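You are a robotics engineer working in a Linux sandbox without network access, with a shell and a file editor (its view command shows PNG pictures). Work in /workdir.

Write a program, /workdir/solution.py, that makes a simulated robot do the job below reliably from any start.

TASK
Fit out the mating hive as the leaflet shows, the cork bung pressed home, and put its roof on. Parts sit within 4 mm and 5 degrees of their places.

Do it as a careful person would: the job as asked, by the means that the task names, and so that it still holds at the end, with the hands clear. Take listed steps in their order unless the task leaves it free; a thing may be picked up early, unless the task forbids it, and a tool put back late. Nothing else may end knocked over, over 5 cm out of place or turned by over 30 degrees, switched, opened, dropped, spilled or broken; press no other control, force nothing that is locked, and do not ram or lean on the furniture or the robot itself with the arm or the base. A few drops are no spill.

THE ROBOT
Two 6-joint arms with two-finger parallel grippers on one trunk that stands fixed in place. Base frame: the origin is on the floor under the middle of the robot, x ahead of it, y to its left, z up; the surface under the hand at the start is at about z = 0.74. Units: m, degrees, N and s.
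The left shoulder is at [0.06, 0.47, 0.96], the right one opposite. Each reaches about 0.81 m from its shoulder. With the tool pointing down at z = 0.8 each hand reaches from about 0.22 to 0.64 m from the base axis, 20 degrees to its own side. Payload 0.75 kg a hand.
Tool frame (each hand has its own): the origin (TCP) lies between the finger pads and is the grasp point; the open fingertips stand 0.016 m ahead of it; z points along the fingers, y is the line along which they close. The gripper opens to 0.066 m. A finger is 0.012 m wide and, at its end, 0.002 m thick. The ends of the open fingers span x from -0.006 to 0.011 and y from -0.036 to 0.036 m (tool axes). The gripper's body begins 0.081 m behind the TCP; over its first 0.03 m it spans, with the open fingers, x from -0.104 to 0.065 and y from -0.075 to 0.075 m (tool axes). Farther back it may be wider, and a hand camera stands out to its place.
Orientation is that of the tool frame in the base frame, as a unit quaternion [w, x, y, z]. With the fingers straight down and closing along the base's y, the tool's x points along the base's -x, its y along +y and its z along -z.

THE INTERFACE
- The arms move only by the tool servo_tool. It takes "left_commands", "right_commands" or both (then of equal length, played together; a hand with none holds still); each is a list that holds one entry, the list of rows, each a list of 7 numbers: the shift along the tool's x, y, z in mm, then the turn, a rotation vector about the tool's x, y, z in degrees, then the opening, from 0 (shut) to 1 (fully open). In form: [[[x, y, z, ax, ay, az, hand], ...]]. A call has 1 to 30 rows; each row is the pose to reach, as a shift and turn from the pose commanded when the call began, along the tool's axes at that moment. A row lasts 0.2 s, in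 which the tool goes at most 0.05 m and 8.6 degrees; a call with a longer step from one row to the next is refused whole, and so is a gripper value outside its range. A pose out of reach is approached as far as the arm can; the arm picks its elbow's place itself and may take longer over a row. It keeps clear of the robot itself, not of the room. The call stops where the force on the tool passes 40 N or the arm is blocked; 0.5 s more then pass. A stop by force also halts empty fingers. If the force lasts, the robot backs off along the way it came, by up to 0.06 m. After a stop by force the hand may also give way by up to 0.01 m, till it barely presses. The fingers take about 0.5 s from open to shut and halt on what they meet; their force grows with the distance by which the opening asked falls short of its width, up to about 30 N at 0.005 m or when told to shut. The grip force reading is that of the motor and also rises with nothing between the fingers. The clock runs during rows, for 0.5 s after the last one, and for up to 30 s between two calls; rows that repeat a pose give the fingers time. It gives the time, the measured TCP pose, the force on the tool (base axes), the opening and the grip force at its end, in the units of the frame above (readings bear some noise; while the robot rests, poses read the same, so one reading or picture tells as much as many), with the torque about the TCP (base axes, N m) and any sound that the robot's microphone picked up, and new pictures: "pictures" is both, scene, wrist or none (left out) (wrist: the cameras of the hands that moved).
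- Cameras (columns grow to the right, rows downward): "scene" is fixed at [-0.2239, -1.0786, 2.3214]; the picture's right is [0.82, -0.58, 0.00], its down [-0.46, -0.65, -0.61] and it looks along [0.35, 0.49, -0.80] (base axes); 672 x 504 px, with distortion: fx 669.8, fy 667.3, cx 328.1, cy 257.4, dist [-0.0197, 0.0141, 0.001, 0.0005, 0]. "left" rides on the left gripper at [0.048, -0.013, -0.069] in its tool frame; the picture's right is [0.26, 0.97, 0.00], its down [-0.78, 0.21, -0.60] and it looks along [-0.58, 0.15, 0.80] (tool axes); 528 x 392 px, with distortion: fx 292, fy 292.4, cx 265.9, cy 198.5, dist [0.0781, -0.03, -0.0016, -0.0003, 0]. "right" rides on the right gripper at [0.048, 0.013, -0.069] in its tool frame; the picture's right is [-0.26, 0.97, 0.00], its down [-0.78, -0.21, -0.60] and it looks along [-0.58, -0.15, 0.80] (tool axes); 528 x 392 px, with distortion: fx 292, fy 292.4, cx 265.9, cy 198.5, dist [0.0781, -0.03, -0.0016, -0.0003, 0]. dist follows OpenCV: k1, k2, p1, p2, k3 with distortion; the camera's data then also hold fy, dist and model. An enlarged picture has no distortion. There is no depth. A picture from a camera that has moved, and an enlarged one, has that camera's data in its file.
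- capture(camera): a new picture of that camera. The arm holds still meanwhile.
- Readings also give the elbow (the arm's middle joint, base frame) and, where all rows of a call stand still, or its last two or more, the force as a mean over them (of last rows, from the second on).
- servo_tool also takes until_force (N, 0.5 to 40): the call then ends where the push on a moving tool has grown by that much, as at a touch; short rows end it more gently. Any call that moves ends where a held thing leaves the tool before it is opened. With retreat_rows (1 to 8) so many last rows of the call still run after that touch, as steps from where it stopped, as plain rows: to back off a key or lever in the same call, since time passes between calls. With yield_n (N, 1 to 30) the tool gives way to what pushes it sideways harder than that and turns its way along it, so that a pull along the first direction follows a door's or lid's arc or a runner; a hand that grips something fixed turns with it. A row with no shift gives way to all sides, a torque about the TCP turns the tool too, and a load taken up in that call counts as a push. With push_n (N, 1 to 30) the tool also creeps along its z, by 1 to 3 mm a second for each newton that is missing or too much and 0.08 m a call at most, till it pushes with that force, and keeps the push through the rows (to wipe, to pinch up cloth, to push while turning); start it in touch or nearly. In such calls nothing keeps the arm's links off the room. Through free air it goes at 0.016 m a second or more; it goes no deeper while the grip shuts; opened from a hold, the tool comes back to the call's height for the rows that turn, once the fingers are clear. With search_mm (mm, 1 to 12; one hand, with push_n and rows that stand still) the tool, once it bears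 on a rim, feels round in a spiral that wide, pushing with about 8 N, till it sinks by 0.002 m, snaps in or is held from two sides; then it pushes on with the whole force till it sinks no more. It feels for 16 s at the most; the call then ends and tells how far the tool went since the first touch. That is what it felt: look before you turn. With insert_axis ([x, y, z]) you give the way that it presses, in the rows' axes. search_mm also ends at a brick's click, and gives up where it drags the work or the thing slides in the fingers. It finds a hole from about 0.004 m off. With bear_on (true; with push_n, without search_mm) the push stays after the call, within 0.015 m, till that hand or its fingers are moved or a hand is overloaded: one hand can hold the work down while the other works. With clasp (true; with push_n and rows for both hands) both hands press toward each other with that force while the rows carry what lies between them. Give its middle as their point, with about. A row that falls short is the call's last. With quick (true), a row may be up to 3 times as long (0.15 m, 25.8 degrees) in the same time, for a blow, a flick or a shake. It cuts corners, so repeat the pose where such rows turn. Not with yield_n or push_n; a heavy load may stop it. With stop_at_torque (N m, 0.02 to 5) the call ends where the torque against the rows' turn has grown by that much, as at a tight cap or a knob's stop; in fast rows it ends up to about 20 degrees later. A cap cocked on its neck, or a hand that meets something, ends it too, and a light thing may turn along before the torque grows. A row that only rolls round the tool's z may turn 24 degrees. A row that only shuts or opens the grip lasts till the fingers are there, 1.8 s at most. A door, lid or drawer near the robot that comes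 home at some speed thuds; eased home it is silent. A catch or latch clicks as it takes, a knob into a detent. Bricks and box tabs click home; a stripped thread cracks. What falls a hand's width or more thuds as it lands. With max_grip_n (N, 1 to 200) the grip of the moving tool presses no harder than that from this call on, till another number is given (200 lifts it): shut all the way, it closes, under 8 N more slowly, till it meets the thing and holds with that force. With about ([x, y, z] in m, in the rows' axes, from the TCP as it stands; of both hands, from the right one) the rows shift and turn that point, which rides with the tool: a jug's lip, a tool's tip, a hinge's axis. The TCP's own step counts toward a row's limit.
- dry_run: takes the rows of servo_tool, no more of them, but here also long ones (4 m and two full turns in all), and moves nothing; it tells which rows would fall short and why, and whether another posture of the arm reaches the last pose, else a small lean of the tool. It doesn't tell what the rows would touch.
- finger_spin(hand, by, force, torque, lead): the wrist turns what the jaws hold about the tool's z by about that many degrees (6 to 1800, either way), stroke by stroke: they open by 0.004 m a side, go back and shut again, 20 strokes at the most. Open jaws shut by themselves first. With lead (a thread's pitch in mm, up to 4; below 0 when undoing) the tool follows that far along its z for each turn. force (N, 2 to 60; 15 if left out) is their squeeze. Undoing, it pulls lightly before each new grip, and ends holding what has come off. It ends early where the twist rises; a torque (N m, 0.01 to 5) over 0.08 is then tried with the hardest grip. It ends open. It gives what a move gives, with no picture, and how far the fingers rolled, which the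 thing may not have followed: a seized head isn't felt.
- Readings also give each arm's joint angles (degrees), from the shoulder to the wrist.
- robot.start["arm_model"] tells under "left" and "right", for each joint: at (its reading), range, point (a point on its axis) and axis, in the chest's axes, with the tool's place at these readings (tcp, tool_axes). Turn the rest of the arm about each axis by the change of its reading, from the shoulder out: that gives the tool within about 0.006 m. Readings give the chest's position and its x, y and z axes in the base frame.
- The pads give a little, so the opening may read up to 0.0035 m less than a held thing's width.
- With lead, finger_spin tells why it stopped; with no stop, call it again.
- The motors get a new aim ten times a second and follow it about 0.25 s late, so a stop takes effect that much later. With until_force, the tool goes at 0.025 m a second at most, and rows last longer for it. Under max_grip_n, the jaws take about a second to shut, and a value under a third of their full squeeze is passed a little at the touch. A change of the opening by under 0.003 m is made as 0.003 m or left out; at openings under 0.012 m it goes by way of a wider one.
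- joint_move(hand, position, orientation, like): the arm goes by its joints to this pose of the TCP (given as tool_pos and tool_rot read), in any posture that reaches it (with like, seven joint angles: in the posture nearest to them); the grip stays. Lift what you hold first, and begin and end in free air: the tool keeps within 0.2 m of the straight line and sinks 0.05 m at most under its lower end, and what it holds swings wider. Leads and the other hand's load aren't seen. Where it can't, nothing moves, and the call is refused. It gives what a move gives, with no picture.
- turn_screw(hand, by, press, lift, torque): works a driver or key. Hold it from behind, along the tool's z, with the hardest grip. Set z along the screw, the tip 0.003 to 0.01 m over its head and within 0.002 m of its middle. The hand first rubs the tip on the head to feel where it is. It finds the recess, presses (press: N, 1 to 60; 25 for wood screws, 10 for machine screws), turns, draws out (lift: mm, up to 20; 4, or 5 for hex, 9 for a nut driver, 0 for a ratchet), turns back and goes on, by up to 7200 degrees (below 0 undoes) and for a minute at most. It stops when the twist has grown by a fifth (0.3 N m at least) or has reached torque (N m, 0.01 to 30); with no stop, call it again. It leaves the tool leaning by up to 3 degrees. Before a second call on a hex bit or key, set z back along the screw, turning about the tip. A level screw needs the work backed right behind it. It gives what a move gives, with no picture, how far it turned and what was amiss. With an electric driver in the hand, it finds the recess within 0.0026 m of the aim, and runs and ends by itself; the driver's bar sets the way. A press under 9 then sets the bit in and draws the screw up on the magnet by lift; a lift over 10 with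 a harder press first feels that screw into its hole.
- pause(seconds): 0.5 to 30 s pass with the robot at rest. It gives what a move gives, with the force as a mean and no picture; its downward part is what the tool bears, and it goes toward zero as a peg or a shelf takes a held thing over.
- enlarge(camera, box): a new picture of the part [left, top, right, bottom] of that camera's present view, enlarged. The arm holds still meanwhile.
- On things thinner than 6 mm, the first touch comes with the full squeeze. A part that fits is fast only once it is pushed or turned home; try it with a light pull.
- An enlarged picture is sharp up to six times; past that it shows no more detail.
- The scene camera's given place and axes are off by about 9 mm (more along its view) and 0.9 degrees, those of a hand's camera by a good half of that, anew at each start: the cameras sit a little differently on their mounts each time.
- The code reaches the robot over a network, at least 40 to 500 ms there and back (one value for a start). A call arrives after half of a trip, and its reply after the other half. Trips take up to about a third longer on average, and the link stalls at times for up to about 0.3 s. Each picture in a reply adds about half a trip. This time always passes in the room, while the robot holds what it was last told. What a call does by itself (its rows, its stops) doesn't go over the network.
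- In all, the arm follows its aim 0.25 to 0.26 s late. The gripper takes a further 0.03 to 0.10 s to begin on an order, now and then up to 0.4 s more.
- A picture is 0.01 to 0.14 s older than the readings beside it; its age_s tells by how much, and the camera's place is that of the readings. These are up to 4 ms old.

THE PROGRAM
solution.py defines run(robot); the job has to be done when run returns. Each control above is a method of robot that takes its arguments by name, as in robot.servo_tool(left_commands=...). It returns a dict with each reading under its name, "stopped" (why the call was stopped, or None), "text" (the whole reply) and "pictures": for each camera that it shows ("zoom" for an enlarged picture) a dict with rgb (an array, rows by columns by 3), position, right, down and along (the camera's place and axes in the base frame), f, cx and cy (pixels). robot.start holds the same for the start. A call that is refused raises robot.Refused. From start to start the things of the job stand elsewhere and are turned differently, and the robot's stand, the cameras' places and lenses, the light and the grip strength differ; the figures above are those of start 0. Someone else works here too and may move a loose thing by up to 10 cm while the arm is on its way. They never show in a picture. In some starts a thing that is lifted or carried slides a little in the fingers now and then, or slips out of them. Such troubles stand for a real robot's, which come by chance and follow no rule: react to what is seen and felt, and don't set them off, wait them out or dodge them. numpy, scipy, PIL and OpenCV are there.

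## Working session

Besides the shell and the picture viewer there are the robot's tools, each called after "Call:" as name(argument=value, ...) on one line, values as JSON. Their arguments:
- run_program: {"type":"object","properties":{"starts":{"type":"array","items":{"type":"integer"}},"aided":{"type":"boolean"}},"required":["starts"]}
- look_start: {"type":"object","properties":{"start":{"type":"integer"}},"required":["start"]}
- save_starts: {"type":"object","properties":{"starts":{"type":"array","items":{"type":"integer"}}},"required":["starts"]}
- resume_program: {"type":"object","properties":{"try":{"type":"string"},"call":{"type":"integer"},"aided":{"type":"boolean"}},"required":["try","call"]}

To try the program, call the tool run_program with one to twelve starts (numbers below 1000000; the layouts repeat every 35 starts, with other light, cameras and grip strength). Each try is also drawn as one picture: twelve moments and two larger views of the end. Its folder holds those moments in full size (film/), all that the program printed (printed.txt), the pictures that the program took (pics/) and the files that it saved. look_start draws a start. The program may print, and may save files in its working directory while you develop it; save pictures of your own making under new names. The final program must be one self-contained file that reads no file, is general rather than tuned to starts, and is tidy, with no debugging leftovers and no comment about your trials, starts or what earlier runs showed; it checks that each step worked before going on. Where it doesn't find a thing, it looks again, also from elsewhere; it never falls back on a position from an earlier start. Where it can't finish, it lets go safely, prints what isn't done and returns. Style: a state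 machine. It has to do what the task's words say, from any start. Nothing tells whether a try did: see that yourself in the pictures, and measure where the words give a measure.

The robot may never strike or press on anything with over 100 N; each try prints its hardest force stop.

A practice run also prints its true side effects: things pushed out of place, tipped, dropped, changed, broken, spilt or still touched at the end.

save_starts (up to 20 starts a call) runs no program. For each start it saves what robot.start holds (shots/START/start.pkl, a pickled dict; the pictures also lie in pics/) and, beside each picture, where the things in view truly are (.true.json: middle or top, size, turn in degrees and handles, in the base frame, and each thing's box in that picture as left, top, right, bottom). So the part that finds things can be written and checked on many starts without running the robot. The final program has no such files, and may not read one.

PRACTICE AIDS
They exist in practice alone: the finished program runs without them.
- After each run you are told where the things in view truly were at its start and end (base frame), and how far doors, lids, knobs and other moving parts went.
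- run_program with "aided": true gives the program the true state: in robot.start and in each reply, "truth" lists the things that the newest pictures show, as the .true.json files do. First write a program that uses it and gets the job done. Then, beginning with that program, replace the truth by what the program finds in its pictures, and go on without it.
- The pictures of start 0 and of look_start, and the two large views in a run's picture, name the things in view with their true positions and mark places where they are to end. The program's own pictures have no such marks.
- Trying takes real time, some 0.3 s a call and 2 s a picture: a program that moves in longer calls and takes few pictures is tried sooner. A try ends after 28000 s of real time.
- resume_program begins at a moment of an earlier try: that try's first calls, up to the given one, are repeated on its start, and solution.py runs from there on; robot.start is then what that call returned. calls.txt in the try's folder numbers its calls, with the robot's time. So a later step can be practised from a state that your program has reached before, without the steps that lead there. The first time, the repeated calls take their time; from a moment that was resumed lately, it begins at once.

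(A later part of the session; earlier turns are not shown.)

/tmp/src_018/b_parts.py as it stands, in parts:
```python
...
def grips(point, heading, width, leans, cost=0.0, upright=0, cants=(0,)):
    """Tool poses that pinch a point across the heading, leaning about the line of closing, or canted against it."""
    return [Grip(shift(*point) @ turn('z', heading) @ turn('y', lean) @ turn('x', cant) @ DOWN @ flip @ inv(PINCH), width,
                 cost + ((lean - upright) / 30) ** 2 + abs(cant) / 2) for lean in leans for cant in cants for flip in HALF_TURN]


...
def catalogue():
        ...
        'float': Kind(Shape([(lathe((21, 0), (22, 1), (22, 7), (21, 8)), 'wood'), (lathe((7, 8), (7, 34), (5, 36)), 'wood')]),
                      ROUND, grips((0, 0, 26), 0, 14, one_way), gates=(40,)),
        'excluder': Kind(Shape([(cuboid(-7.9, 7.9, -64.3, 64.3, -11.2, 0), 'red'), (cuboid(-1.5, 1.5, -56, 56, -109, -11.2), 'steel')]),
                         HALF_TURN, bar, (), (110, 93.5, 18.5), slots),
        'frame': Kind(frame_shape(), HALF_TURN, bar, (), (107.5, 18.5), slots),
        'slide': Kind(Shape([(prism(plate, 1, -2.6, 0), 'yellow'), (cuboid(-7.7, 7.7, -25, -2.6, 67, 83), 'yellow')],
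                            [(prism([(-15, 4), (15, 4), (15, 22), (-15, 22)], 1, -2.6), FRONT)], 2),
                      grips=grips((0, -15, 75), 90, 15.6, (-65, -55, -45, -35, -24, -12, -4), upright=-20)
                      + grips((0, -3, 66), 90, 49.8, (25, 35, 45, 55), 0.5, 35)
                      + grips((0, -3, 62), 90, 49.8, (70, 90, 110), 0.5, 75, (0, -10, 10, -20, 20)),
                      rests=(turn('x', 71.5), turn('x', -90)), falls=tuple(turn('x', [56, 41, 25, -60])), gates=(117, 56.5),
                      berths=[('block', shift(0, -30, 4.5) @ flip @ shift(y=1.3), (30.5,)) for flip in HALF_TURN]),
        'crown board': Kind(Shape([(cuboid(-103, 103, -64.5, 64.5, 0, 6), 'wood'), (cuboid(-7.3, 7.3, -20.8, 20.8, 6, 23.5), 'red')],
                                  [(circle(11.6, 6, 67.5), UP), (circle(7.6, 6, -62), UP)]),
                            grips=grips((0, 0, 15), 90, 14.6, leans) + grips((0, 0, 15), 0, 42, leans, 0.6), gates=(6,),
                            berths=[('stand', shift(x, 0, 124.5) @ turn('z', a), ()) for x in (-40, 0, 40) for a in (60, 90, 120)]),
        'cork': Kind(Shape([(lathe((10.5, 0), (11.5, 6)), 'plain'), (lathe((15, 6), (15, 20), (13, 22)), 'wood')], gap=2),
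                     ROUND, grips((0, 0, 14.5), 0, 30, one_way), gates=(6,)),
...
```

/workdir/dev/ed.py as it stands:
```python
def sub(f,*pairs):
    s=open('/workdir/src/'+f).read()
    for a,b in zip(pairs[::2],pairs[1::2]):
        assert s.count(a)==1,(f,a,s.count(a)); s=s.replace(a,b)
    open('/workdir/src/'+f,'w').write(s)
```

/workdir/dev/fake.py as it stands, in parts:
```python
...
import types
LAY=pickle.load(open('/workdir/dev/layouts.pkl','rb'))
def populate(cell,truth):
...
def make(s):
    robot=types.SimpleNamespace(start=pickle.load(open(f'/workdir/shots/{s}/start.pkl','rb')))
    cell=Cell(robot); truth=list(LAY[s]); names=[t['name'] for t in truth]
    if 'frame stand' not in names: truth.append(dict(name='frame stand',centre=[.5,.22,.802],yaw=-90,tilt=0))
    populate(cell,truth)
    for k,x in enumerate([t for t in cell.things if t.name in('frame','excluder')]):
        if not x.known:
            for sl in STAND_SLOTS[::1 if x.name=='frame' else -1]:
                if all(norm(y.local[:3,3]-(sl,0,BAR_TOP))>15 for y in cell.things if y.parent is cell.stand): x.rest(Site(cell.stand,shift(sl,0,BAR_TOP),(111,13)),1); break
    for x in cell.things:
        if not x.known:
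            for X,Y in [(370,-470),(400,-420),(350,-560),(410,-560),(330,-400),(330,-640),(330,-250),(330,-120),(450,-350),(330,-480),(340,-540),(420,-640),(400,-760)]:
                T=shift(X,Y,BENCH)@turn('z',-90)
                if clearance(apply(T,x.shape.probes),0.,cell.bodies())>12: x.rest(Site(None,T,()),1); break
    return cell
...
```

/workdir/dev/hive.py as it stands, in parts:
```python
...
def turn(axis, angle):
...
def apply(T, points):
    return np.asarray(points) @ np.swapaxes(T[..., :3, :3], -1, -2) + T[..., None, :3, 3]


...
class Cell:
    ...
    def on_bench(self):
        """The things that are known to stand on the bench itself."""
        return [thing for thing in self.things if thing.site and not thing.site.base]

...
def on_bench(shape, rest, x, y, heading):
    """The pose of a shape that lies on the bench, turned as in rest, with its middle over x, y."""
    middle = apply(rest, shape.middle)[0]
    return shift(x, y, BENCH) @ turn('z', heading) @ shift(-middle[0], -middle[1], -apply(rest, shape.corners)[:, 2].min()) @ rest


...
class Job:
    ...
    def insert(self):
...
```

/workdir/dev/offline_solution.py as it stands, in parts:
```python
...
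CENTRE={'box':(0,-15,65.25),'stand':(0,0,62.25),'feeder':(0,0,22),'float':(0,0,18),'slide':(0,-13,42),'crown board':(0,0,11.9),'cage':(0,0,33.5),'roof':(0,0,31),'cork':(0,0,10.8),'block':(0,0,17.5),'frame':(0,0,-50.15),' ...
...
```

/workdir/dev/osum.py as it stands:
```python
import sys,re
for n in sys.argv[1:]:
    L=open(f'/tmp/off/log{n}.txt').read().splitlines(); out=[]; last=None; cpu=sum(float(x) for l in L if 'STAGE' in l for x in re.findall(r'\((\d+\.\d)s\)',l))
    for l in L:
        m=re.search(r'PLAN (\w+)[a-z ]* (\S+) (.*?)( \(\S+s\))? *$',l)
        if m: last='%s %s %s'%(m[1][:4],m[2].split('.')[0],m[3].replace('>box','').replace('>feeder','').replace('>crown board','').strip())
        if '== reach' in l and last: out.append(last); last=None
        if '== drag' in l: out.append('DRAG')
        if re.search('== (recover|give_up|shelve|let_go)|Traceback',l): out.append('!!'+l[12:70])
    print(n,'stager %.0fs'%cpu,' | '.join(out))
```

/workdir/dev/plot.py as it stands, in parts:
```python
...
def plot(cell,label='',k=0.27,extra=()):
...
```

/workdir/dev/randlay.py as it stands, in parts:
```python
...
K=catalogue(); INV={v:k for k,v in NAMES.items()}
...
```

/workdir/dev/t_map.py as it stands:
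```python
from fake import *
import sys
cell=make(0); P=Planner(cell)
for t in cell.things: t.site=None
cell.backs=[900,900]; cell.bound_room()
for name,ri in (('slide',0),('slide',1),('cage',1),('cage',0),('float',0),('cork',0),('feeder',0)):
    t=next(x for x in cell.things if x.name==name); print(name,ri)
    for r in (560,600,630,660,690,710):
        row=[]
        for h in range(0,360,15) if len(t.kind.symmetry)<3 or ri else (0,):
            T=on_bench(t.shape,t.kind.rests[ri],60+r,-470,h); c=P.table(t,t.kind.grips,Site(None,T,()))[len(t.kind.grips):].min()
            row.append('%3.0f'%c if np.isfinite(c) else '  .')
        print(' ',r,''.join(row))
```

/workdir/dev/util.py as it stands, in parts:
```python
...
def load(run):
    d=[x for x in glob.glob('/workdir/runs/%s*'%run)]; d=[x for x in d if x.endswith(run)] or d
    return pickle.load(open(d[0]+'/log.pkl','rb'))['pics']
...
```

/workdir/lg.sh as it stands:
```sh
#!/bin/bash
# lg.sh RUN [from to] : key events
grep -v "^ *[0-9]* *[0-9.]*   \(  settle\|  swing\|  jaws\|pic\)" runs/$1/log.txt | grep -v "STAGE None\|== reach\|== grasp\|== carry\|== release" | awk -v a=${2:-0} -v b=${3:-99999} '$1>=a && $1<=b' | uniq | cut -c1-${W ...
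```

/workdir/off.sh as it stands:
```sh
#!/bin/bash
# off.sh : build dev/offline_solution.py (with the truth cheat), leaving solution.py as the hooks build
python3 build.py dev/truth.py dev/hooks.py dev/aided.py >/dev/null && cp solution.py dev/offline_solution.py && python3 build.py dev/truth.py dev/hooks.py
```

```bash
cd /workdir/dev; sed -i "s#layouts.pkl#layouts_random.pkl#; s#shots/{s}/start.pkl#shots/{s%20}/start.pkl#" fake.py; for f in /tmp/off/log102[13579].txt /tmp/off/log103[1-9].txt; do n=${f#/tmp/off/log}; n=${n%.txt}; python3 osum.py $n | awk -v n=$n '{s=$0; c=gsub(/DRAG/,"",s); hi=""; k=split($0,a," \\| "); for(i=1;i<=k;i++){ if (a[i]~/!!/) hi=hi" "substr(a[i],1,60); else if (match(a[i],/[a-z]+ [0-9inf]+ [LRN]/)) {t=substr(a[i],RSTART,RLENGTH-2); split(t,b," "); if (b[2]+0>=25) hi=hi" "t} } print n,$3,"drags",c,substr(hi,1,200)}'; done; python3 - <<'E'
from plot import *
ims=[plot(make(s),str(s),.32) for s in (1030,1007,1009,1010,1011,1012)]
cv2.imwrite('/workdir/pics/a.png',np.vstack([np.hstack(ims[i:i+2]) for i in range(0,6,2)]))
E
python3 osum.py 1030 1010 1011 1012 | cut -c1-420
```

```text
1032 10s drags 0 
1030 stager 6s feed 0 R0 | !!== give_up float no way to move the float 
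1010 stager 50s feed 0 R0>(430,-540) | feed 60 R0>(430,-560) R55 | DRAG | feed 0 R24 | floa 0 R12 | floa 0 R24 | excl 1 L12 | fram 0 L24 | fram 0 L24 | fram 2 L12 | slid 15 R90>(430,-516) R35>block R4 | slid 8 R35>block R4 | slid 2 R4 | crow 1 L12 | cork 1 L24 | cage 0 R0 | roof 0 R12
1011 stager 77s feed 11 R24>(330,80) L35 | feed 4 L35 | floa 1 L24 | slid 0 R70>(410,-276) | cage 3 R85>(430,-546) | floa 63 R55 | DRAG | floa 0 R12 | excl 1 L24 | fram 2 L35 | fram 9 L35>air R24 | fram 13 L35>air R24 | slid 7 R35>block R12 | slid 1 R12 | crow 1 L24 | cork 0 R12 | cage 3 R35 | roof 0 R12
1012 stager 22s feed 38 R0>(350,-200) R45 | DRAG | feed 7 R0>(430,-540) R24 | feed 1 R24 | floa 3 R35 | floa 0 R24 | excl 2 L24 | fram 0 L24 | fram 0 L24 | fram 2 L12 | slid 9 R45>block R12 | slid 0 R12 | crow 3 L24 | cork 1 R24 | cage 0 R0 | roof 0 R24Traceback (most recent call last):
  File "/workdir/dev/osum.py", line 3, in <module>
    L=open(f'/tmp/off/log{n}.txt').read().splitlines(); out=[]; last=None; cpu=sum(float(x) for l in L if 'STAGE' in l for x in re.findall(r'\((\d+\.\d)s\)',l))
      ~~~~^^^^^^^^^^^^^^^^^^^^^^^^
FileNotFoundError: [Errno 2] No such file or directory: '/tmp/off/log102[13579].txt'
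```

View /workdir/pics/a.png

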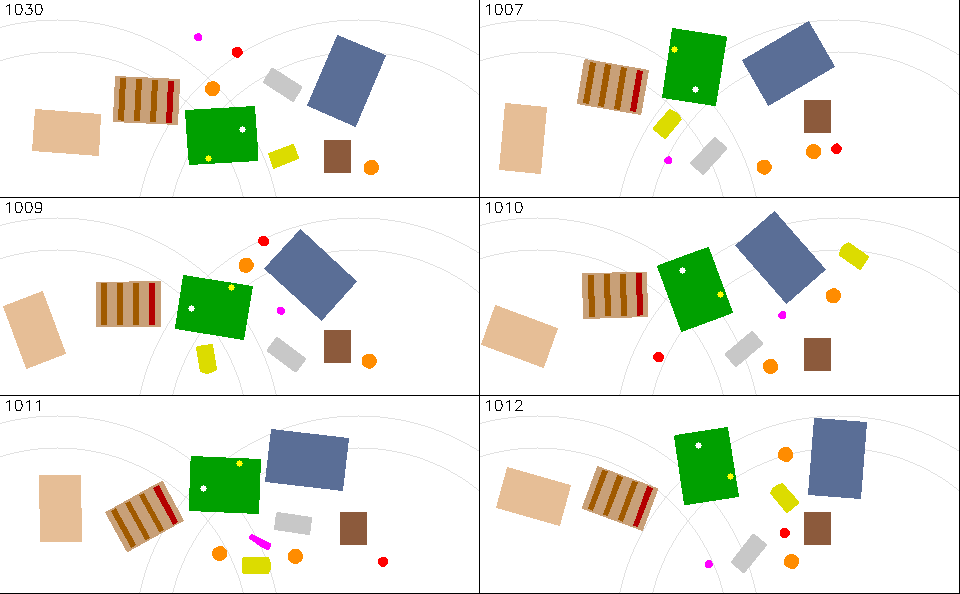

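```bash
ps aux | grep offline | head -3; which py-spy gdb; ls -la --time-style=full-iso /tmp/off/log10[0-9][0-9].txt | awk '{print $7,$9}' | sort | tail -8
```

```text
agent    10227  0.0  0.0   4320  2688 ?        S    17:53   0:00 grep offline
17:45:55.636520309 /tmp/off/log1022.txt
17:47:03.147995835 /tmp/off/log1024.txt
17:48:00.893454194 /tmp/off/log1017.txt
17:48:50.855860943 /tmp/off/log1026.txt
17:51:13.928094902 /tmp/off/log1028.txt
17:51:25.203907387 /tmp/off/log1030.txt
17:51:42.144039288 /tmp/off/log1019.txt
17:52:41.181316438 /tmp/off/log1032.txt
which: no py-spy in (/usr/local/sbin:/usr/local/bin:/usr/sbin:/usr/bin:/sbin:/bin)
which: no gdb in (/usr/local/sbin:/usr/local/bin:/usr/sbin:/usr/bin:/sbin:/bin)
```

```bash
pkill -f offline.py; cd /workdir && python3 - <<'E'
import sys; sys.path.insert(0,'/workdir/dev')
from ed import sub
sub('b_parts.py',
"""                      + grips((0, -3, 66), 90, 49.8, (25, 35, 45, 55), 0.5, 35)
""","""                      + grips((0, -15, 75), 90, 15.6, (-135, -115, -95), 8, -95)
                      + grips((0, -3, 66), 90, 49.8, (25, 35, 45, 55), 0.5, 35)
""")
E
python3 build.py >/dev/null; ./off.sh; cd dev; python3 t_map.py | sed -n 8,14p; export OMP_NUM_THREADS=1 OPENBLAS_NUM_THREADS=1; for n in 1021 1033 1034 1036; do [ -f /tmp/off/log$n.txt ] && python3 osum.py $n | cut -c1-330; done; python3 - <<'E'
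from util import *
import pickle
from randlay import INV,K
LAY=pickle.load(open('layouts_random.pkl','rb'))
L=[dict(t) for t in LAY[19]]
for t in L:
    if t['name']=='entrance slide':
        T=on_bench(K['slide'].shape,turn('x',-90),569,-470,270); t.update(centre=list(apply(T,CENTRE['slide'])[0]/1000),yaw=270,tilt=90)
LAY[2019]=L; pickle.dump(LAY,open('layouts_random.pkl','wb'))
E
(python3 offline.py 2019 & python3 offline.py 8; wait); python3 osum.py 2019 8
```

```text
solution.py 2240 lines
slide 1
  560   0  0  0  0  0  0  0  0  0  0  0  0  0  0  0  0  0  0  0  0  0  0  0  0
  600   .  1  0  0  0  0  0  0  0  0  0  1  . 32  0  0  0  0  0  0  0  0  0 32
  630   .  .  1  0  0  0  0  0  0  0  1  .  .  . 72  1  0  1  1  1  0  1 72  .
  660   .  .  .  0  0  0  0  0  0  0  .  .  .  .  .  .  1  2  .  2  1  .  .  .
  690   .  .  . 44  0  0  0  0  0 44  .  .  .  .  .  .  . 53 40 53  .  .  .  .
  710   .  .  .  .  1  0  0  0  1  .  .  .  .  .  .  .  .  .  .  .  .  .  .  .
The hive is fitted out and roofed.
fitted 12 troubles 0 calls 276 cpu 51
8 635.4999999999994
The hive is fitted out and roofed.
fitted 12 troubles 0 calls 261 cpu 77
2019 582.9999999999993
2019 stager 40s cork 0 R0>(470,-600) | feed 33 R45 | DRAG | feed 0 R24 | floa 0 R12 | floa 0 R24 | excl 3 L24 | fram 0 L24 | fram 0 L24 | fram 2 L12 | slid 9 R95 | crow 1 L24 | cork 1 R12 | cage 0 R0 | roof 0 R12
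8 stager 5s feed 0 R0 | floa 0 R0 | floa 0 R12 | excl 11 L35>air R24 | fram 9 L35>air R35 | fram 2 L45 | fram 5 L24 | slid 0 R45 | crow 10 L0>stand L45 | crow 4 L45 | cork 0 R0 | cage 2 R24 | roof 0 R24
```

Call:
run_program(starts=[157,176,180,181,184,185,186,189,193,192,178,179], aided=true)

```text
start 157: the program ran to its end; ended at 1367 s after 738 calls; force stops 0; side effects: none; picture: runs/019_start157/film.png
truly, at the start (base frame, m): hive box middle [0.544, -0.06, 0.805], turned 163.0 degrees; comb frame middle [0.402, 0.332, 0.814], turned -97.0 degrees; comb frame middle [0.396, 0.282, 0.814], turned -97.0 degrees; comb frame middle [0.39, 0.233, 0.814], turned -97.0 degrees; queen excluder middle [0.384, 0.183, 0.809], turned -97.0 degrees; syrup feeder middle [0.326, -0.159, 0.762], turned 31.0 degrees; feeder float middle [0.361, -0.289, 0.758], turned 136.0 degrees; feeder float middle [0.309, -0.497, 0.758], turned 125.0 degrees; entrance slide middle [0.3, -0.391, 0.764], turned 89.0 degrees; crown board middle [0.542, 0.494, 0.752], turned -169.0 degrees; queen cage middle [0.465, -0.519, 0.773], turned 20.0 degrees; hive roof middle [0.582, -0.315, 0.771], turned 178.0 degrees; cork bung middle [0.535, 0.141, 0.751], turned 104.0 degrees; frame stand middle [0.393, 0.257, 0.802], turned -97.0 degrees; slotted block middle [0.34, -0.397, 0.757], turned -91.0 degrees
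truly, at the end (base frame, m): hive box middle [0.394, -0.011, 0.805], turned 164.0 degrees; comb frame middle [0.465, -0.047, 0.814], turned -16.0 degrees; entrance slide middle [0.456, 0.043, 0.796], turned 164.0 degrees; crown board middle [0.39, -0.024, 0.877], turned 164.0 degrees; hive roof middle [0.391, -0.025, 0.892], turned 164.0 degrees; cork bung middle [0.325, -0.006, 0.876], turned -138.0 degrees; slotted block middle [0.34, -0.397, 0.757], turned -91.0 degrees
The hive is fitted out and roofed.
fitted 12 troubles 0 calls 738 cpu 278

start 176: the program ran to its end; ended at 1403 s after 786 calls; force stops 0; side effects: none; picture: runs/019_start176/film.png
truly, at the start (base frame, m): hive box middle [0.55, -0.15, 0.805], turned 175.0 degrees; comb frame middle [0.501, 0.163, 0.814], turned -113.0 degrees; comb frame middle [0.482, 0.117, 0.814], turned -113.0 degrees; comb frame middle [0.463, 0.071, 0.814], turned -113.0 degrees; queen excluder middle [0.444, 0.025, 0.809], turned -113.0 degrees; syrup feeder middle [0.354, -0.18, 0.762], turned -180.0 degrees; feeder float middle [0.453, -0.607, 0.758], turned -138.0 degrees; feeder float middle [0.469, -0.358, 0.758], turned -96.0 degrees; entrance slide middle [0.348, -0.371, 0.744], turned 168.0 degrees; crown board middle [0.52, 0.398, 0.752], turned 60.0 degrees; queen cage middle [0.525, -0.498, 0.773], turned 161.0 degrees; hive roof middle [0.65, -0.437, 0.771], turned -86.0 degrees; cork bung middle [0.336, 0.02, 0.751], turned 8.0 degrees; frame stand middle [0.473, 0.094, 0.802], turned -113.0 degrees; slotted block middle [0.405, -0.505, 0.757], turned -90.0 degrees
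truly, at the end (base frame, m): hive box middle [0.439, -0.322, 0.805], turned 173.0 degrees; entrance slide middle [0.492, -0.26, 0.796], turned 173.0 degrees; crown board middle [0.437, -0.337, 0.877], turned 173.0 degrees; hive roof middle [0.437, -0.337, 0.892], turned -7.0 degrees; slotted block middle [0.404, -0.505, 0.757], turned -90.0 degrees
The hive is fitted out and roofed.
fitted 12 troubles 0 calls 786 cpu 317

start 180: the program ran to its end; ended at 1300 s after 712 calls; force stops 0; side effects: none; picture: runs/019_start180/film.png
truly, at the start (base frame, m): hive box middle [0.424, -0.165, 0.805], turned -90.0 degrees; comb frame middle [0.488, 0.164, 0.814], turned -82.0 degrees; comb frame middle [0.496, 0.114, 0.814], turned -82.0 degrees; comb frame middle [0.503, 0.065, 0.814], turned -82.0 degrees; queen excluder middle [0.51, 0.015, 0.809], turned -82.0 degrees; syrup feeder middle [0.367, -0.339, 0.762], turned -116.0 degrees; feeder float middle [0.311, -0.434, 0.758], turned -83.0 degrees; feeder float middle [0.52, -0.385, 0.758], turned -101.0 degrees; entrance slide middle [0.626, -0.328, 0.744], turned -150.0 degrees; crown board middle [0.546, 0.326, 0.752], turned 160.0 degrees; queen cage middle [0.379, -0.455, 0.773], turned -64.0 degrees; hive roof middle [0.614, -0.596, 0.771], turned 95.0 degrees; cork bung middle [0.551, -0.204, 0.751], turned -135.0 degrees; frame stand middle [0.499, 0.089, 0.802], turned -82.0 degrees
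truly, at the end (base frame, m): hive box middle [0.424, -0.162, 0.805], turned -90.0 degrees; entrance slide middle [0.356, -0.115, 0.796], turned -90.0 degrees; crown board middle [0.439, -0.161, 0.877], turned -90.0 degrees; hive roof middle [0.439, -0.162, 0.892], turned -90.0 degrees; slotted block middle [0.356, -0.555, 0.757], turned -91.0 degrees
The hive is fitted out and roofed.
fitted 12 troubles 0 calls 712 cpu 263

start 181: the program ran to its end; ended at 1403 s after 750 calls; force stops 0; side effects: none; picture: runs/019_start181/film.png
truly, at the start (base frame, m): hive box middle [0.445, -0.17, 0.805], turned -90.0 degrees; comb frame middle [0.458, 0.156, 0.814], turned -80.0 degrees; comb frame middle [0.467, 0.107, 0.814], turned -80.0 degrees; comb frame middle [0.476, 0.058, 0.814], turned -80.0 degrees; queen excluder middle [0.485, 0.009, 0.809], turned -80.0 degrees; syrup feeder middle [0.431, -0.706, 0.762], turned -64.0 degrees; feeder float middle [0.296, -0.13, 0.758], turned 39.0 degrees; feeder float middle [0.637, -0.18, 0.758], turned -134.0 degrees; entrance slide middle [0.36, -0.385, 0.744], turned 142.0 degrees; crown board middle [0.56, 0.37, 0.752], turned -116.0 degrees; queen cage middle [0.287, -0.242, 0.773], turned 104.0 degrees; hive roof middle [0.573, -0.471, 0.771], turned 78.0 degrees; cork bung middle [0.28, -0.325, 0.751], turned -49.0 degrees; frame stand middle [0.471, 0.082, 0.802], turned -80.0 degrees; slotted block middle [0.355, -0.555, 0.757], turned -90.0 degrees
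truly, at the end (base frame, m): hive box middle [0.445, -0.167, 0.805], turned -90.0 degrees; entrance slide middle [0.377, -0.121, 0.796], turned -90.0 degrees; crown board middle [0.461, -0.167, 0.877], turned -91.0 degrees; hive roof middle [0.46, -0.168, 0.892], turned -90.0 degrees; slotted block middle [0.354, -0.555, 0.757], turned -90.0 degrees
The hive is fitted out and roofed.
fitted 12 troubles 0 calls 750 cpu 233

start 184: the program ran to its end; ended at 1543 s after 812 calls; force stops 0; side effects: none; picture: runs/019_start184/film.png
truly, at the start (base frame, m): hive box middle [0.591, -0.192, 0.805], turned 179.0 degrees; comb frame middle [0.421, 0.159, 0.814], turned -59.0 degrees; comb frame middle [0.447, 0.116, 0.814], turned -59.0 degrees; comb frame middle [0.473, 0.073, 0.814], turned -59.0 degrees; queen excluder middle [0.499, 0.031, 0.809], turned -59.0 degrees; syrup feeder middle [0.38, -0.411, 0.762], turned -89.0 degrees; feeder float middle [0.414, -0.177, 0.758], turned -145.0 degrees; feeder float middle [0.434, -0.275, 0.758], turned 69.0 degrees; entrance slide middle [0.319, -0.539, 0.744], turned 177.0 degrees; crown board middle [0.513, 0.371, 0.752], turned -16.0 degrees; queen cage middle [0.407, -0.66, 0.773], turned -89.0 degrees; hive roof middle [0.62, -0.49, 0.771], turned -147.0 degrees; cork bung middle [0.543, -0.317, 0.751], turned 37.0 degrees; frame stand middle [0.46, 0.095, 0.802], turned -59.0 degrees
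truly, at the end (base frame, m): hive box middle [0.405, -0.267, 0.805], turned 179.0 degrees; comb frame middle [0.45, -0.282, 0.814], turned -1.0 degrees; entrance slide middle [0.452, -0.199, 0.796], turned 179.0 degrees; crown board middle [0.405, -0.282, 0.877], turned 178.0 degrees; hive roof middle [0.405, -0.283, 0.892], turned -2.0 degrees; slotted block middle [0.403, -0.555, 0.757], turned -90.0 degrees
The hive is fitted out and roofed.
fitted 12 troubles 1 calls 812 cpu 262

start 185: the program ran to its end; ended at 1397 s after 734 calls; force stops 0; side effects: none; picture: runs/019_start185/film.png
truly, at the start (base frame, m): hive box middle [0.607, -0.073, 0.805], turned 6.0 degrees; comb frame middle [0.504, 0.228, 0.814], turned -113.0 degrees; comb frame middle [0.484, 0.182, 0.814], turned -113.0 degrees; comb frame middle [0.464, 0.136, 0.814], turned -113.0 degrees; queen excluder middle [0.445, 0.09, 0.809], turned -113.0 degrees; syrup feeder middle [0.38, -0.219, 0.762], turned -84.0 degrees; feeder float middle [0.287, -0.301, 0.758], turned -87.0 degrees; feeder float middle [0.393, -0.302, 0.758], turned -80.0 degrees; entrance slide middle [0.419, -0.435, 0.744], turned 21.0 degrees; crown board middle [0.378, 0.421, 0.752], turned -157.0 degrees; queen cage middle [0.603, -0.223, 0.773], turned 54.0 degrees; hive roof middle [0.592, -0.468, 0.771], turned 81.0 degrees; cork bung middle [0.355, -0.13, 0.751], turned -45.0 degrees; frame stand middle [0.474, 0.159, 0.802], turned -113.0 degrees; slotted block middle [0.329, -0.469, 0.757], turned -103.0 degrees
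truly, at the end (base frame, m): hive box middle [0.383, -0.074, 0.805], turned 6.0 degrees; syrup feeder middle [0.449, -0.051, 0.84], turned -174.0 degrees; feeder float middle [0.454, -0.079, 0.84], turned -73.0 degrees; entrance slide middle [0.347, -0.148, 0.796], turned 6.0 degrees; crown board middle [0.381, -0.059, 0.877], turned 6.0 degrees; queen cage middle [0.32, -0.066, 0.854], turned -42.0 degrees; hive roof middle [0.382, -0.059, 0.892], turned 6.0 degrees; cork bung middle [0.448, -0.052, 0.877], turned -115.0 degrees; slotted block middle [0.33, -0.469, 0.757], turned -103.0 degrees
The hive is fitted out and roofed.
fitted 12 troubles 0 calls 734 cpu 257

start 186: the program ran to its end; ended at 1833 s after 879 calls; force stops 0; side effects: none; picture: runs/019_start186/film.png
truly, at the start (base frame, m): hive box middle [0.638, -0.115, 0.805], turned 11.0 degrees; comb frame middle [0.472, 0.228, 0.814], turned -96.0 degrees; comb frame middle [0.467, 0.179, 0.814], turned -96.0 degrees; comb frame middle [0.461, 0.129, 0.814], turned -96.0 degrees; queen excluder middle [0.456, 0.079, 0.809], turned -96.0 degrees; syrup feeder middle [0.389, -0.156, 0.762], turned 4.0 degrees; feeder float middle [0.381, -0.373, 0.758], turned 85.0 degrees; feeder float middle [0.449, -0.283, 0.758], turned -76.0 degrees; entrance slide middle [0.332, -0.293, 0.744], turned -74.0 degrees; crown board middle [0.543, 0.383, 0.752], turned 26.0 degrees; queen cage middle [0.452, -0.108, 0.773], turned -119.0 degrees; hive roof middle [0.633, -0.399, 0.771], turned 70.0 degrees; cork bung middle [0.419, -0.042, 0.751], turned 143.0 degrees; frame stand middle [0.464, 0.154, 0.802], turned -96.0 degrees; slotted block middle [0.405, -0.455, 0.757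], turned -90.0 degrees
truly, at the end (base frame, m): hive box middle [0.43, -0.069, 0.805], turned 12.0 degrees; syrup feeder middle [0.494, -0.039, 0.84], turned -168.0 degrees; feeder float middle [0.499, -0.066, 0.84], turned -85.0 degrees; entrance slide middle [0.4, -0.146, 0.796], turned 12.0 degrees; crown board middle [0.426, -0.054, 0.877], turned 12.0 degrees; queen cage middle [0.366, -0.067, 0.854], turned -135.0 degrees; hive roof middle [0.427, -0.055, 0.892], turned 12.0 degrees; slotted block middle [0.405, -0.455, 0.757], turned -91.0 degrees
The hive is fitted out and roofed.
fitted 12 troubles 1 calls 879 cpu 328

start 189: the program ran to its end; ended at 1284 s after 754 calls; force stops 0; side effects: none; picture: runs/019_start189/film.png
truly, at the start (base frame, m): hive box middle [0.57, -0.132, 0.805], turned -4.0 degrees; comb frame middle [0.512, 0.168, 0.814], turned -98.0 degrees; comb frame middle [0.505, 0.118, 0.814], turned -98.0 degrees; comb frame middle [0.498, 0.069, 0.814], turned -98.0 degrees; queen excluder middle [0.491, 0.019, 0.809], turned -98.0 degrees; syrup feeder middle [0.417, -0.34, 0.762], turned 81.0 degrees; feeder float middle [0.306, -0.385, 0.758], turned 113.0 degrees; feeder float middle [0.398, -0.061, 0.758], turned -84.0 degrees; entrance slide middle [0.321, -0.486, 0.744], turned 174.0 degrees; crown board middle [0.495, 0.355, 0.752], turned -82.0 degrees; queen cage middle [0.397, -0.627, 0.773], turned 74.0 degrees; hive roof middle [0.627, -0.387, 0.771], turned 118.0 degrees; cork bung middle [0.448, -0.263, 0.751], turned 128.0 degrees; frame stand middle [0.501, 0.093, 0.802], turned -98.0 degrees; slotted block middle [0.405, -0.505, 0.757], turned -90.0 degrees
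truly, at the end (base frame, m): hive box middle [0.401, -0.115, 0.805], turned -5.0 degrees; entrance slide middle [0.352, -0.18, 0.796], turned -5.0 degrees; crown board middle [0.402, -0.1, 0.877], turned -4.0 degrees; hive roof middle [0.403, -0.1, 0.892], turned -5.0 degrees; cork bung middle [0.469, -0.105, 0.876], turned 123.0 degrees; slotted block middle [0.406, -0.505, 0.757], turned -90.0 degrees
The hive is fitted out and roofed.
fitted 12 troubles 0 calls 754 cpu 236

start 193: the program ran to its end; ended at 1687 s after 913 calls; force stops 0; side effects: none; picture: runs/019_start193/film.png
truly, at the start (base frame, m): hive box middle [0.528, -0.241, 0.805], turned -166.0 degrees; comb frame middle [0.462, 0.119, 0.814], turned -112.0 degrees; comb frame middle [0.444, 0.072, 0.814], turned -112.0 degrees; comb frame middle [0.425, 0.026, 0.814], turned -112.0 degrees; queen excluder middle [0.406, -0.02, 0.809], turned -112.0 degrees; syrup feeder middle [0.382, -0.4, 0.762], turned -94.0 degrees; feeder float middle [0.316, -0.207, 0.758], turned -162.0 degrees; feeder float middle [0.294, -0.519, 0.758], turned -19.0 degrees; entrance slide middle [0.323, -0.723, 0.744], turned -108.0 degrees; crown board middle [0.417, 0.349, 0.752], turned 16.0 degrees; queen cage middle [0.268, -0.616, 0.773], turned -5.0 degrees; hive roof middle [0.547, -0.588, 0.771], turned -80.0 degrees; cork bung middle [0.364, -0.115, 0.751], turned 167.0 degrees; frame stand middle [0.434, 0.049, 0.802], turned -112.0 degrees
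truly, at the end (base frame, m): hive box middle [0.477, -0.363, 0.805], turned -167.0 degrees; comb frame middle [0.557, -0.361, 0.814], turned -167.0 degrees; comb frame middle [0.524, -0.368, 0.814], turned -166.0 degrees; comb frame middle [0.491, -0.375, 0.814], turned -167.0 degrees; queen excluder middle [0.457, -0.383, 0.809], turned -167.0 degrees; syrup feeder middle [0.413, -0.394, 0.84], turned -167.0 degrees; feeder float middle [0.419, -0.422, 0.84], turned 117.0 degrees; entrance slide middle [0.505, -0.286, 0.796], turned -167.0 degrees; crown board middle [0.481, -0.377, 0.877], turned -167.0 degrees; queen cage middle [0.541, -0.362, 0.854], turned 101.0 degrees; hive roof middle [0.48, -0.378, 0.892], turned -167.0 degrees; slotted block middle [0.357, -0.605, 0.757], turned -90.0 degrees
The hive is fitted out and roofed.
fitted 12 troubles 2 calls 913 cpu 285

start 192: the program ran to its end; ended at 1621 s after 752 calls; force stops 0; side effects: none; picture: runs/019_start192/film.png
truly, at the start (base frame, m): hive box middle [0.544, -0.06, 0.805], turned 163.0 degrees; comb frame middle [0.402, 0.332, 0.814], turned -97.0 degrees; comb frame middle [0.396, 0.282, 0.814], turned -97.0 degrees; comb frame middle [0.39, 0.233, 0.814], turned -97.0 degrees; queen excluder middle [0.384, 0.183, 0.809], turned -97.0 degrees; syrup feeder middle [0.326, -0.159, 0.762], turned 31.0 degrees; feeder float middle [0.361, -0.289, 0.758], turned 136.0 degrees; feeder float middle [0.309, -0.497, 0.758], turned 125.0 degrees; entrance slide middle [0.3, -0.391, 0.764], turned 89.0 degrees; crown board middle [0.542, 0.494, 0.752], turned -169.0 degrees; queen cage middle [0.465, -0.519, 0.773], turned 20.0 degrees; hive roof middle [0.582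, -0.315, 0.771], turned 178.0 degrees; cork bung middle [0.535, 0.141, 0.751], turned 104.0 degrees; frame stand middle [0.393, 0.257, 0.802], turned -97.0 degrees; slotted block middle [0.34, -0.397, 0.757], turned -91.0 degrees
truly, at the end (base frame, m): hive box middle [0.392, -0.009, 0.805], turned 164.0 degrees; entrance slide middle [0.454, 0.044, 0.796], turned 164.0 degrees; crown board middle [0.388, -0.024, 0.877], turned 163.0 degrees; hive roof middle [0.387, -0.023, 0.892], turned 164.0 degrees; cork bung middle [0.324, -0.005, 0.876], turned -90.0 degrees; slotted block middle [0.339, -0.397, 0.757], turned -90.0 degrees; frame stand middle [0.393, 0.258, 0.802], turned -97.0 degrees
The hive is fitted out and roofed.
fitted 12 troubles 1 calls 752 cpu 216

start 178: the program ran to its end; ended at 1399 s after 751 calls; force stops 0; side effects: none; picture: runs/019_start178/film.png
truly, at the start (base frame, m): hive box middle [0.48, -0.016, 0.805], turned -88.0 degrees; comb frame middle [0.481, 0.292, 0.814], turned -92.0 degrees; comb frame middle [0.479, 0.242, 0.814], turned -92.0 degrees; comb frame middle [0.477, 0.192, 0.814], turned -92.0 degrees; queen excluder middle [0.475, 0.142, 0.809], turned -92.0 degrees; syrup feeder middle [0.321, -0.117, 0.762], turned -176.0 degrees; feeder float middle [0.472, -0.235, 0.758], turned -99.0 degrees; feeder float middle [0.373, -0.291, 0.758], turned -109.0 degrees; entrance slide middle [0.406, -0.365, 0.765], turned 5.0 degrees; crown board middle [0.451, 0.439, 0.752], turned -10.0 degrees; queen cage middle [0.638, -0.102, 0.773], turned 44.0 degrees; hive roof middle [0.617, -0.453, 0.771], turned -116.0 degrees; cork bung middle [0.584, -0.209, 0.751], turned -44.0 degrees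; frame stand middle [0.478, 0.217, 0.802], turned -92.0 degrees; slotted block middle [0.372, -0.403, 0.757], turned -87.0 degrees
truly, at the end (base frame, m): hive box middle [0.48, -0.015, 0.805], turned -88.0 degrees; comb frame middle [0.493, 0.064, 0.814], turned -88.0 degrees; syrup feeder middle [0.498, -0.083, 0.84], turned -88.0 degrees; feeder float middle [0.471, -0.084, 0.84], turned 40.0 degrees; entrance slide middle [0.41, 0.028, 0.796], turned -88.0 degrees; crown board middle [0.496, -0.014, 0.877], turned -88.0 degrees; queen cage middle [0.494, 0.049, 0.854], turned -17.0 degrees; hive roof middle [0.496, -0.013, 0.892], turned -88.0 degrees; slotted block middle [0.372, -0.403, 0.757], turned -87.0 degrees
The hive is fitted out and roofed.
fitted 12 troubles 0 calls 751 cpu 188

start 179: the program ran to its end; ended at 1779 s after 879 calls; force stops 0; side effects: none; picture: runs/019_start179/film.png
truly, at the start (base frame, m): hive box middle [0.417, -0.096, 0.805], turned 0.0 degrees; comb frame middle [0.426, 0.235, 0.814], turned -74.0 degrees; comb frame middle [0.44, 0.187, 0.814], turned -74.0 degrees; comb frame middle [0.454, 0.139, 0.814], turned -74.0 degrees; queen excluder middle [0.469, 0.091, 0.809], turned -74.0 degrees; syrup feeder middle [0.585, -0.039, 0.762], turned -179.0 degrees; feeder float middle [0.393, -0.243, 0.758], turned 89.0 degrees; feeder float middle [0.471, -0.281, 0.758], turned 8.0 degrees; entrance slide middle [0.324, -0.349, 0.744], turned -118.0 degrees; crown board middle [0.493, 0.463, 0.752], turned 95.0 degrees; queen cage middle [0.331, -0.231, 0.773], turned -42.0 degrees; hive roof middle [0.627, -0.406, 0.771], turned 81.0 degrees; cork bung middle [0.68, -0.169, 0.751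], turned 99.0 degrees; frame stand middle [0.447, 0.163, 0.802], turned -74.0 degrees; slotted block middle [0.405, -0.455, 0.757], turned -90.0 degrees
truly, at the end (base frame, m): hive box middle [0.417, -0.252, 0.805], turned 0.0 degrees; entrance slide middle [0.373, -0.32, 0.796], turned 0.0 degrees; crown board middle [0.416, -0.237, 0.877], turned 0.0 degrees; hive roof middle [0.418, -0.237, 0.892], turned 0.0 degrees; slotted block middle [0.406, -0.455, 0.757], turned -90.0 degrees
The hive is fitted out and roofed.
fitted 12 troubles 1 calls 879 cpu 396
```

```bash
cd /workdir && rm -rf /tmp/src_019 && cp -r src /tmp/src_019; ./sm.py 019 | cut -c1-260; grep -c start_over runs/019_*/log.txt | grep -v ":0"; for d in runs/019_*; do echo -n "${d#runs/019_start}: "; grep -E "push|TEXT|RELEASED cork.*TRUE" $d/log.txt | sed 's/^ *[0-9]* *[0-9.]* *//; s/TEXT heard: //; s/ force.*//; s/push \([0-9]*\) at \[ *[-0-9.]* *[-0-9.]* *\([-0-9.]*\).*/p\1 z\2/; s/RELEASED cork off.*TRUE//' | tr '\n' ';'; echo; done
```

```text
157: box feed@184(2.9,0d|1.5) floa floa excl fram fram fram slid crow*1 [641 TEXT left hand out of reach, approached as far as the arm] cork@647(1.2,0d|3.4) cage roof
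176: feed box floa floa slid box excl fram fram fram slid slid crow crow cork cage roof
178: feed floa floa excl fram fram fram slid crow crow cork cage roof
179: floa floa slid@155(2.6,1d|) cage box feed floa@271(2.0,0d|2.9) floa excl fram*1 fram fram slid slid <676 R crown board Lost(crown board)> crow crow cork cage roof
180: feed floa floa excl fram fram fram slid@452(0.9,3d|1.3) slid crow crow cork cage roof
181: feed floa floa excl fram fram fram slid*1@502(3.2,4d|1.6) slid crow crow*1 cork cage roof
184: feed floa floa cork box excl fram*1 fram*1 fram@484(1.5,3d|1.4) slid slid crow crow*1 cork cage [748 STOPPED servo_tool stopped in row 5 (right hand): the held] [748 TEXT stopped in row 5 (right hand): the held thing left th] <748 R roof Stopped('stopped 
185: cork box feed floa floa excl fram fram fram slid slid slid@542(1.8,3d|2.3) crow*3 cork cage roof
186: feed cork cage box feed <186 R float Lost(float)> floa floa excl*1@360(1.4,3d|1.3) excl fram*1 fram fram slid slid@667(1.5,3d|1.3) slid crow [778 TEXT right hand out of reach, approached as far as the arm] cork cage roof
189: feed floa box floa floa excl fram fram@395(0.6,3d|1.4) fram@451(0.7,3d|1.1) slid@487(2.5,4d|1.6) slid crow crow cork cage roof
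192: box feed*1 <152 R float Lost(float)> floa floa@217(2.5,0d|2.7) excl fram*1 fram fram slid crow*1 cork cage roof
193: feed box <102 R float Lost(float)> floa@148(1.4,0d|3.0) floa excl fram fram*1 fram fram <479 R frame Lost(frame)> fram fram slid slid crow crow*5 cork cage roof
157: snap;p12 z-0.7;p20 z-2.3;p30 z-2.4;TEXT left hand out of reach, approached as far as the arm can: row 1 (row 1: the arm can't take that pose from this posture; short by 0.0 m and 3.0 degrees); [ 2.5 -2.3  0.4] tilt 0 yaw -78 ;
176: snap;p12 z-0.6;p18 z-0.8; [0.7 1.2 0.7] tilt 1 yaw 10 ;
178: snap;p12 z-1.3;p18 z-1.5; [ 0.7 -0.2  0.2] tilt 0 yaw -47 ;
179: snap;p12 z0.;p18 z-0.3; [-0.4 -0.4  0.7] tilt 0 yaw -81 ;
180: snap;p12 z0.;p18 z-1.7; [ 0.2 -0.   0.6] tilt 0 yaw 48 ;
181: snap;p12 z-0.2;p18 z-0.5; [ 0.2 -0.7  0.7] tilt 0 yaw -51 ;
184: snap;p12 z0.;p18 z-0.2; [ 0.1 -0.5  0.8] tilt 0 yaw 36 ;TEXT stopped in row 5 (right hand): the held thing left the tool; the commanded pose is now the measured one;
185: snap;p12 z0.8;p18 z0.9; [-0.9  0.9  1.7] tilt 1 yaw -45 ;
186: snap;p12 z-0.5;p20 z-1.3;p30 z-1.7;TEXT right hand out of reach, approached as far as the arm can: row 1 (row 1: the arm can't take that pose from this posture; short by 0.0 m and 5.0 degrees); [-1.7 -0.2  0.7] tilt 0 yaw -36 ;
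189: snap;p12 z0.1;p18 z-2.3; [-0.5  0.8  0.6] tilt 0 yaw -52 ;
192: snap;p12 z-1.;p18 z-1.7; [ 1.1 -1.7 -0.1] tilt 0 yaw -74 ;
193: snap;p12 z0.;p18 z-1.; [0.1 1.1 0.5] tilt 0 yaw -13 ;
```

```bash
cd /workdir && for s in 193 185; do grep -E "gate 6.0|RELEASED crown" runs/019_start$s/log.txt | cut -c1-140; done; grep -E "gate 6.0" runs/018_start143/log.txt | cut -c1-140; echo; W=150 ./lg.sh 019_start193 440 500 | grep -v "lower\|look_down"; echo; W=150 ./lg.sh 019_start186 320 385 | grep -v "lower"; echo;  W=150 ./lg.sh 019_start189 100 200 | grep  "PLAN\|RELE\|STAGE"
```

```text
 692 1317.0 RELEASED crown board off [ 0.3 -1.2  0.1 -0.   0.1  0.2] TRUE [1.4 1.6 0.8] tilt 0 yaw 0 
 727 1381.5   gate 6.0 False height 5.8 at [-2.2  0.4  3.  -0.   1.6 -0. ] (2.2s)
 738 1395.2   gate 6.0 False height 5.8 at [-2.   0.6  2.9 -0.1  1.6  0.1] (2.1s)
 752 1413.2   gate 6.0 False height 6.1 at [-0.4  1.8  3.2  2.6  0.  -0.1] (2.3s)
 761 1424.4   gate 6.0 False height 5.8 at [-3.1 -0.1  3.  -0.   1.5 -0. ] (2.1s)
 770 1435.5   gate 6.0 False height 5.8 at [-0.8  1.   2.9  2.5  0.   0.2] (2.2s)
 782 1451.1   gate 6.0 True height 1.7 at [-0.2 -1.7  1.1  0.1  0.3  0.1] (2.9s)
 789 1461.6 RELEASED crown board off [-0.4 -1.   1.  -0.   0.2 -0.1] TRUE [-0.5  0.5  0.7] tilt 0 yaw -0 
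 823 1526.2   gate 6.0 True height 0.3 at [-1.   0.   0.1 -0.1  0.8  0.2] (5.2s)
 569 1110.2   gate 6.0 False height 6.6 at [ 2.2 -0.   3.7  0.1 -1.5  0.3] (2.5s)
 583 1127.3   gate 6.0 False height 8.1 at [ 1.2 -3.   7.2  0.3 -0.3  0.2] (2.2s)
 596 1142.8   gate 6.0 False height 7.7 at [ 1.3 -2.9  7.   0.2 -0.2  0.2] (2.1s)
 604 1151.8   gate 6.0 True height 1.0 at [-0.3 -0.8  0.7  0.3  0.   0. ] (2.2s)
 611 1161.3 RELEASED crown board off [ 0.  -0.9  0.2  0.2  0.1  0. ] TRUE [ 0.5 -1.   0.7] tilt 0 yaw 0 
 639 1223.7   gate 6.0 True height 0.8 at [ 1.1  0.4  0.4  1.2  0.8 -0.2] (2.3s)
 521  927.8   gate 6.0 False height 6.7 at [ 2.9  0.9  3.1  0.2 -1.8  0.2] (2.9s)
 532  940.3   gate 6.0 False height 6.8 at [ 1.7  2.   6.   0.4 -0.1 -0.1] (3.0s)
 546  956.2   gate 6.0 False height 6.5 at [ 2.2 -0.3  3.2  0.2 -1.7 -0.3] (4.7s)
 561  974.4   gate 6.0 True height 0.7 at [ 0.3  0.1  0.5 -0.1 -0.1 -0.2] (3.7s)
 603 1048.0   gate 6.0 True height -0.0 at [ 0.  -0.3 -0.1 -0.  -0.2 -0.8] (6.1s)

 445  870.2   gate 107.5 True height 24.9 at [ 0.9  0.8 24.8 -0.  -0.2 -0.4] (2.7s)
 458  887.2   gate 18.5 True height 0.5 at [-0.6 -0.4  0.3  0.1 -0.   0.3] (2.3s)
 465  895.2 RELEASED frame off [-0.6  0.1 -0.1 -0.1 -0.6  0.1] TRUE [-0.9 -0.3  1. ] tilt 0 yaw 1 
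 465  895.2 PLAN frame 11.6 L24>stand R35>box (5.1s)
 465  895.2 PLAN frame 11.6 L24>stand R35>box (4.8s)
 479  931.1 == recover frame Lost(frame)
 480  934.4 == seek frame 
 483  940.1 PLAN frame 14.9 L24>stand R35>box (6.2s)
 486  960.5 == insert frame 

 328  781.9   gate 93.5 False height 94.0 at [-0.3  1.  93.3  0.6  0.2  0. ] (2.2s)
 341  804.1   gate 93.5 True height 22.9 at [ 0.3 -0.5 22.7 -0.1 -0.   0.1] (2.3s)
 350  816.6   gate 18.5 True height 0.0 at [-0.9  0.5 -0.1  0.2  0.   0.1] (2.2s)
 360  833.4 RELEASED excluder off [-0.9  1.   0.3  0.   2.6  0.1] TRUE [ 1.2 -0.4  0.3] tilt 0 yaw 0 (2.4s)
 360  833.4 PLAN excluder 4.0 R12>box 
 377  869.3   in hand [-0.2  0.1  0.2 -1.   0.2  0.2] 
 379  878.7 == insert excluder 

 108  227.3 RELEASED float off [ 0.5 -0.4  0.  -0.  -0.  -0.2]  
 108  227.3 PLAN float 53.7 R35>feeder 
 108  227.3 PLAN float 0.1 R0>feeder 
 108  227.3 PLAN float 0.4 R12>feeder 
 108  227.3 PLAN float 2.1 R24>feeder 
 108  227.3 PLAN float 0.0 R0>feeder 
 108  227.3 STAGE (array([ 400., -100.]), []) (13.2s)
 127  278.4 RELEASED box off [ 0.2  0.7 -0.   0.  -0.   0. ]  
 127  278.4 PLAN float 0.2 R12>feeder 
 165  340.9 RELEASED float off [-1.1 -0.9  0.6  0.2  0.2 -0. ] TRUE [1.3 1.2 0.8] tilt 0 yaw -84 
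 165  340.9 PLAN float 0.2 R12>feeder 
```

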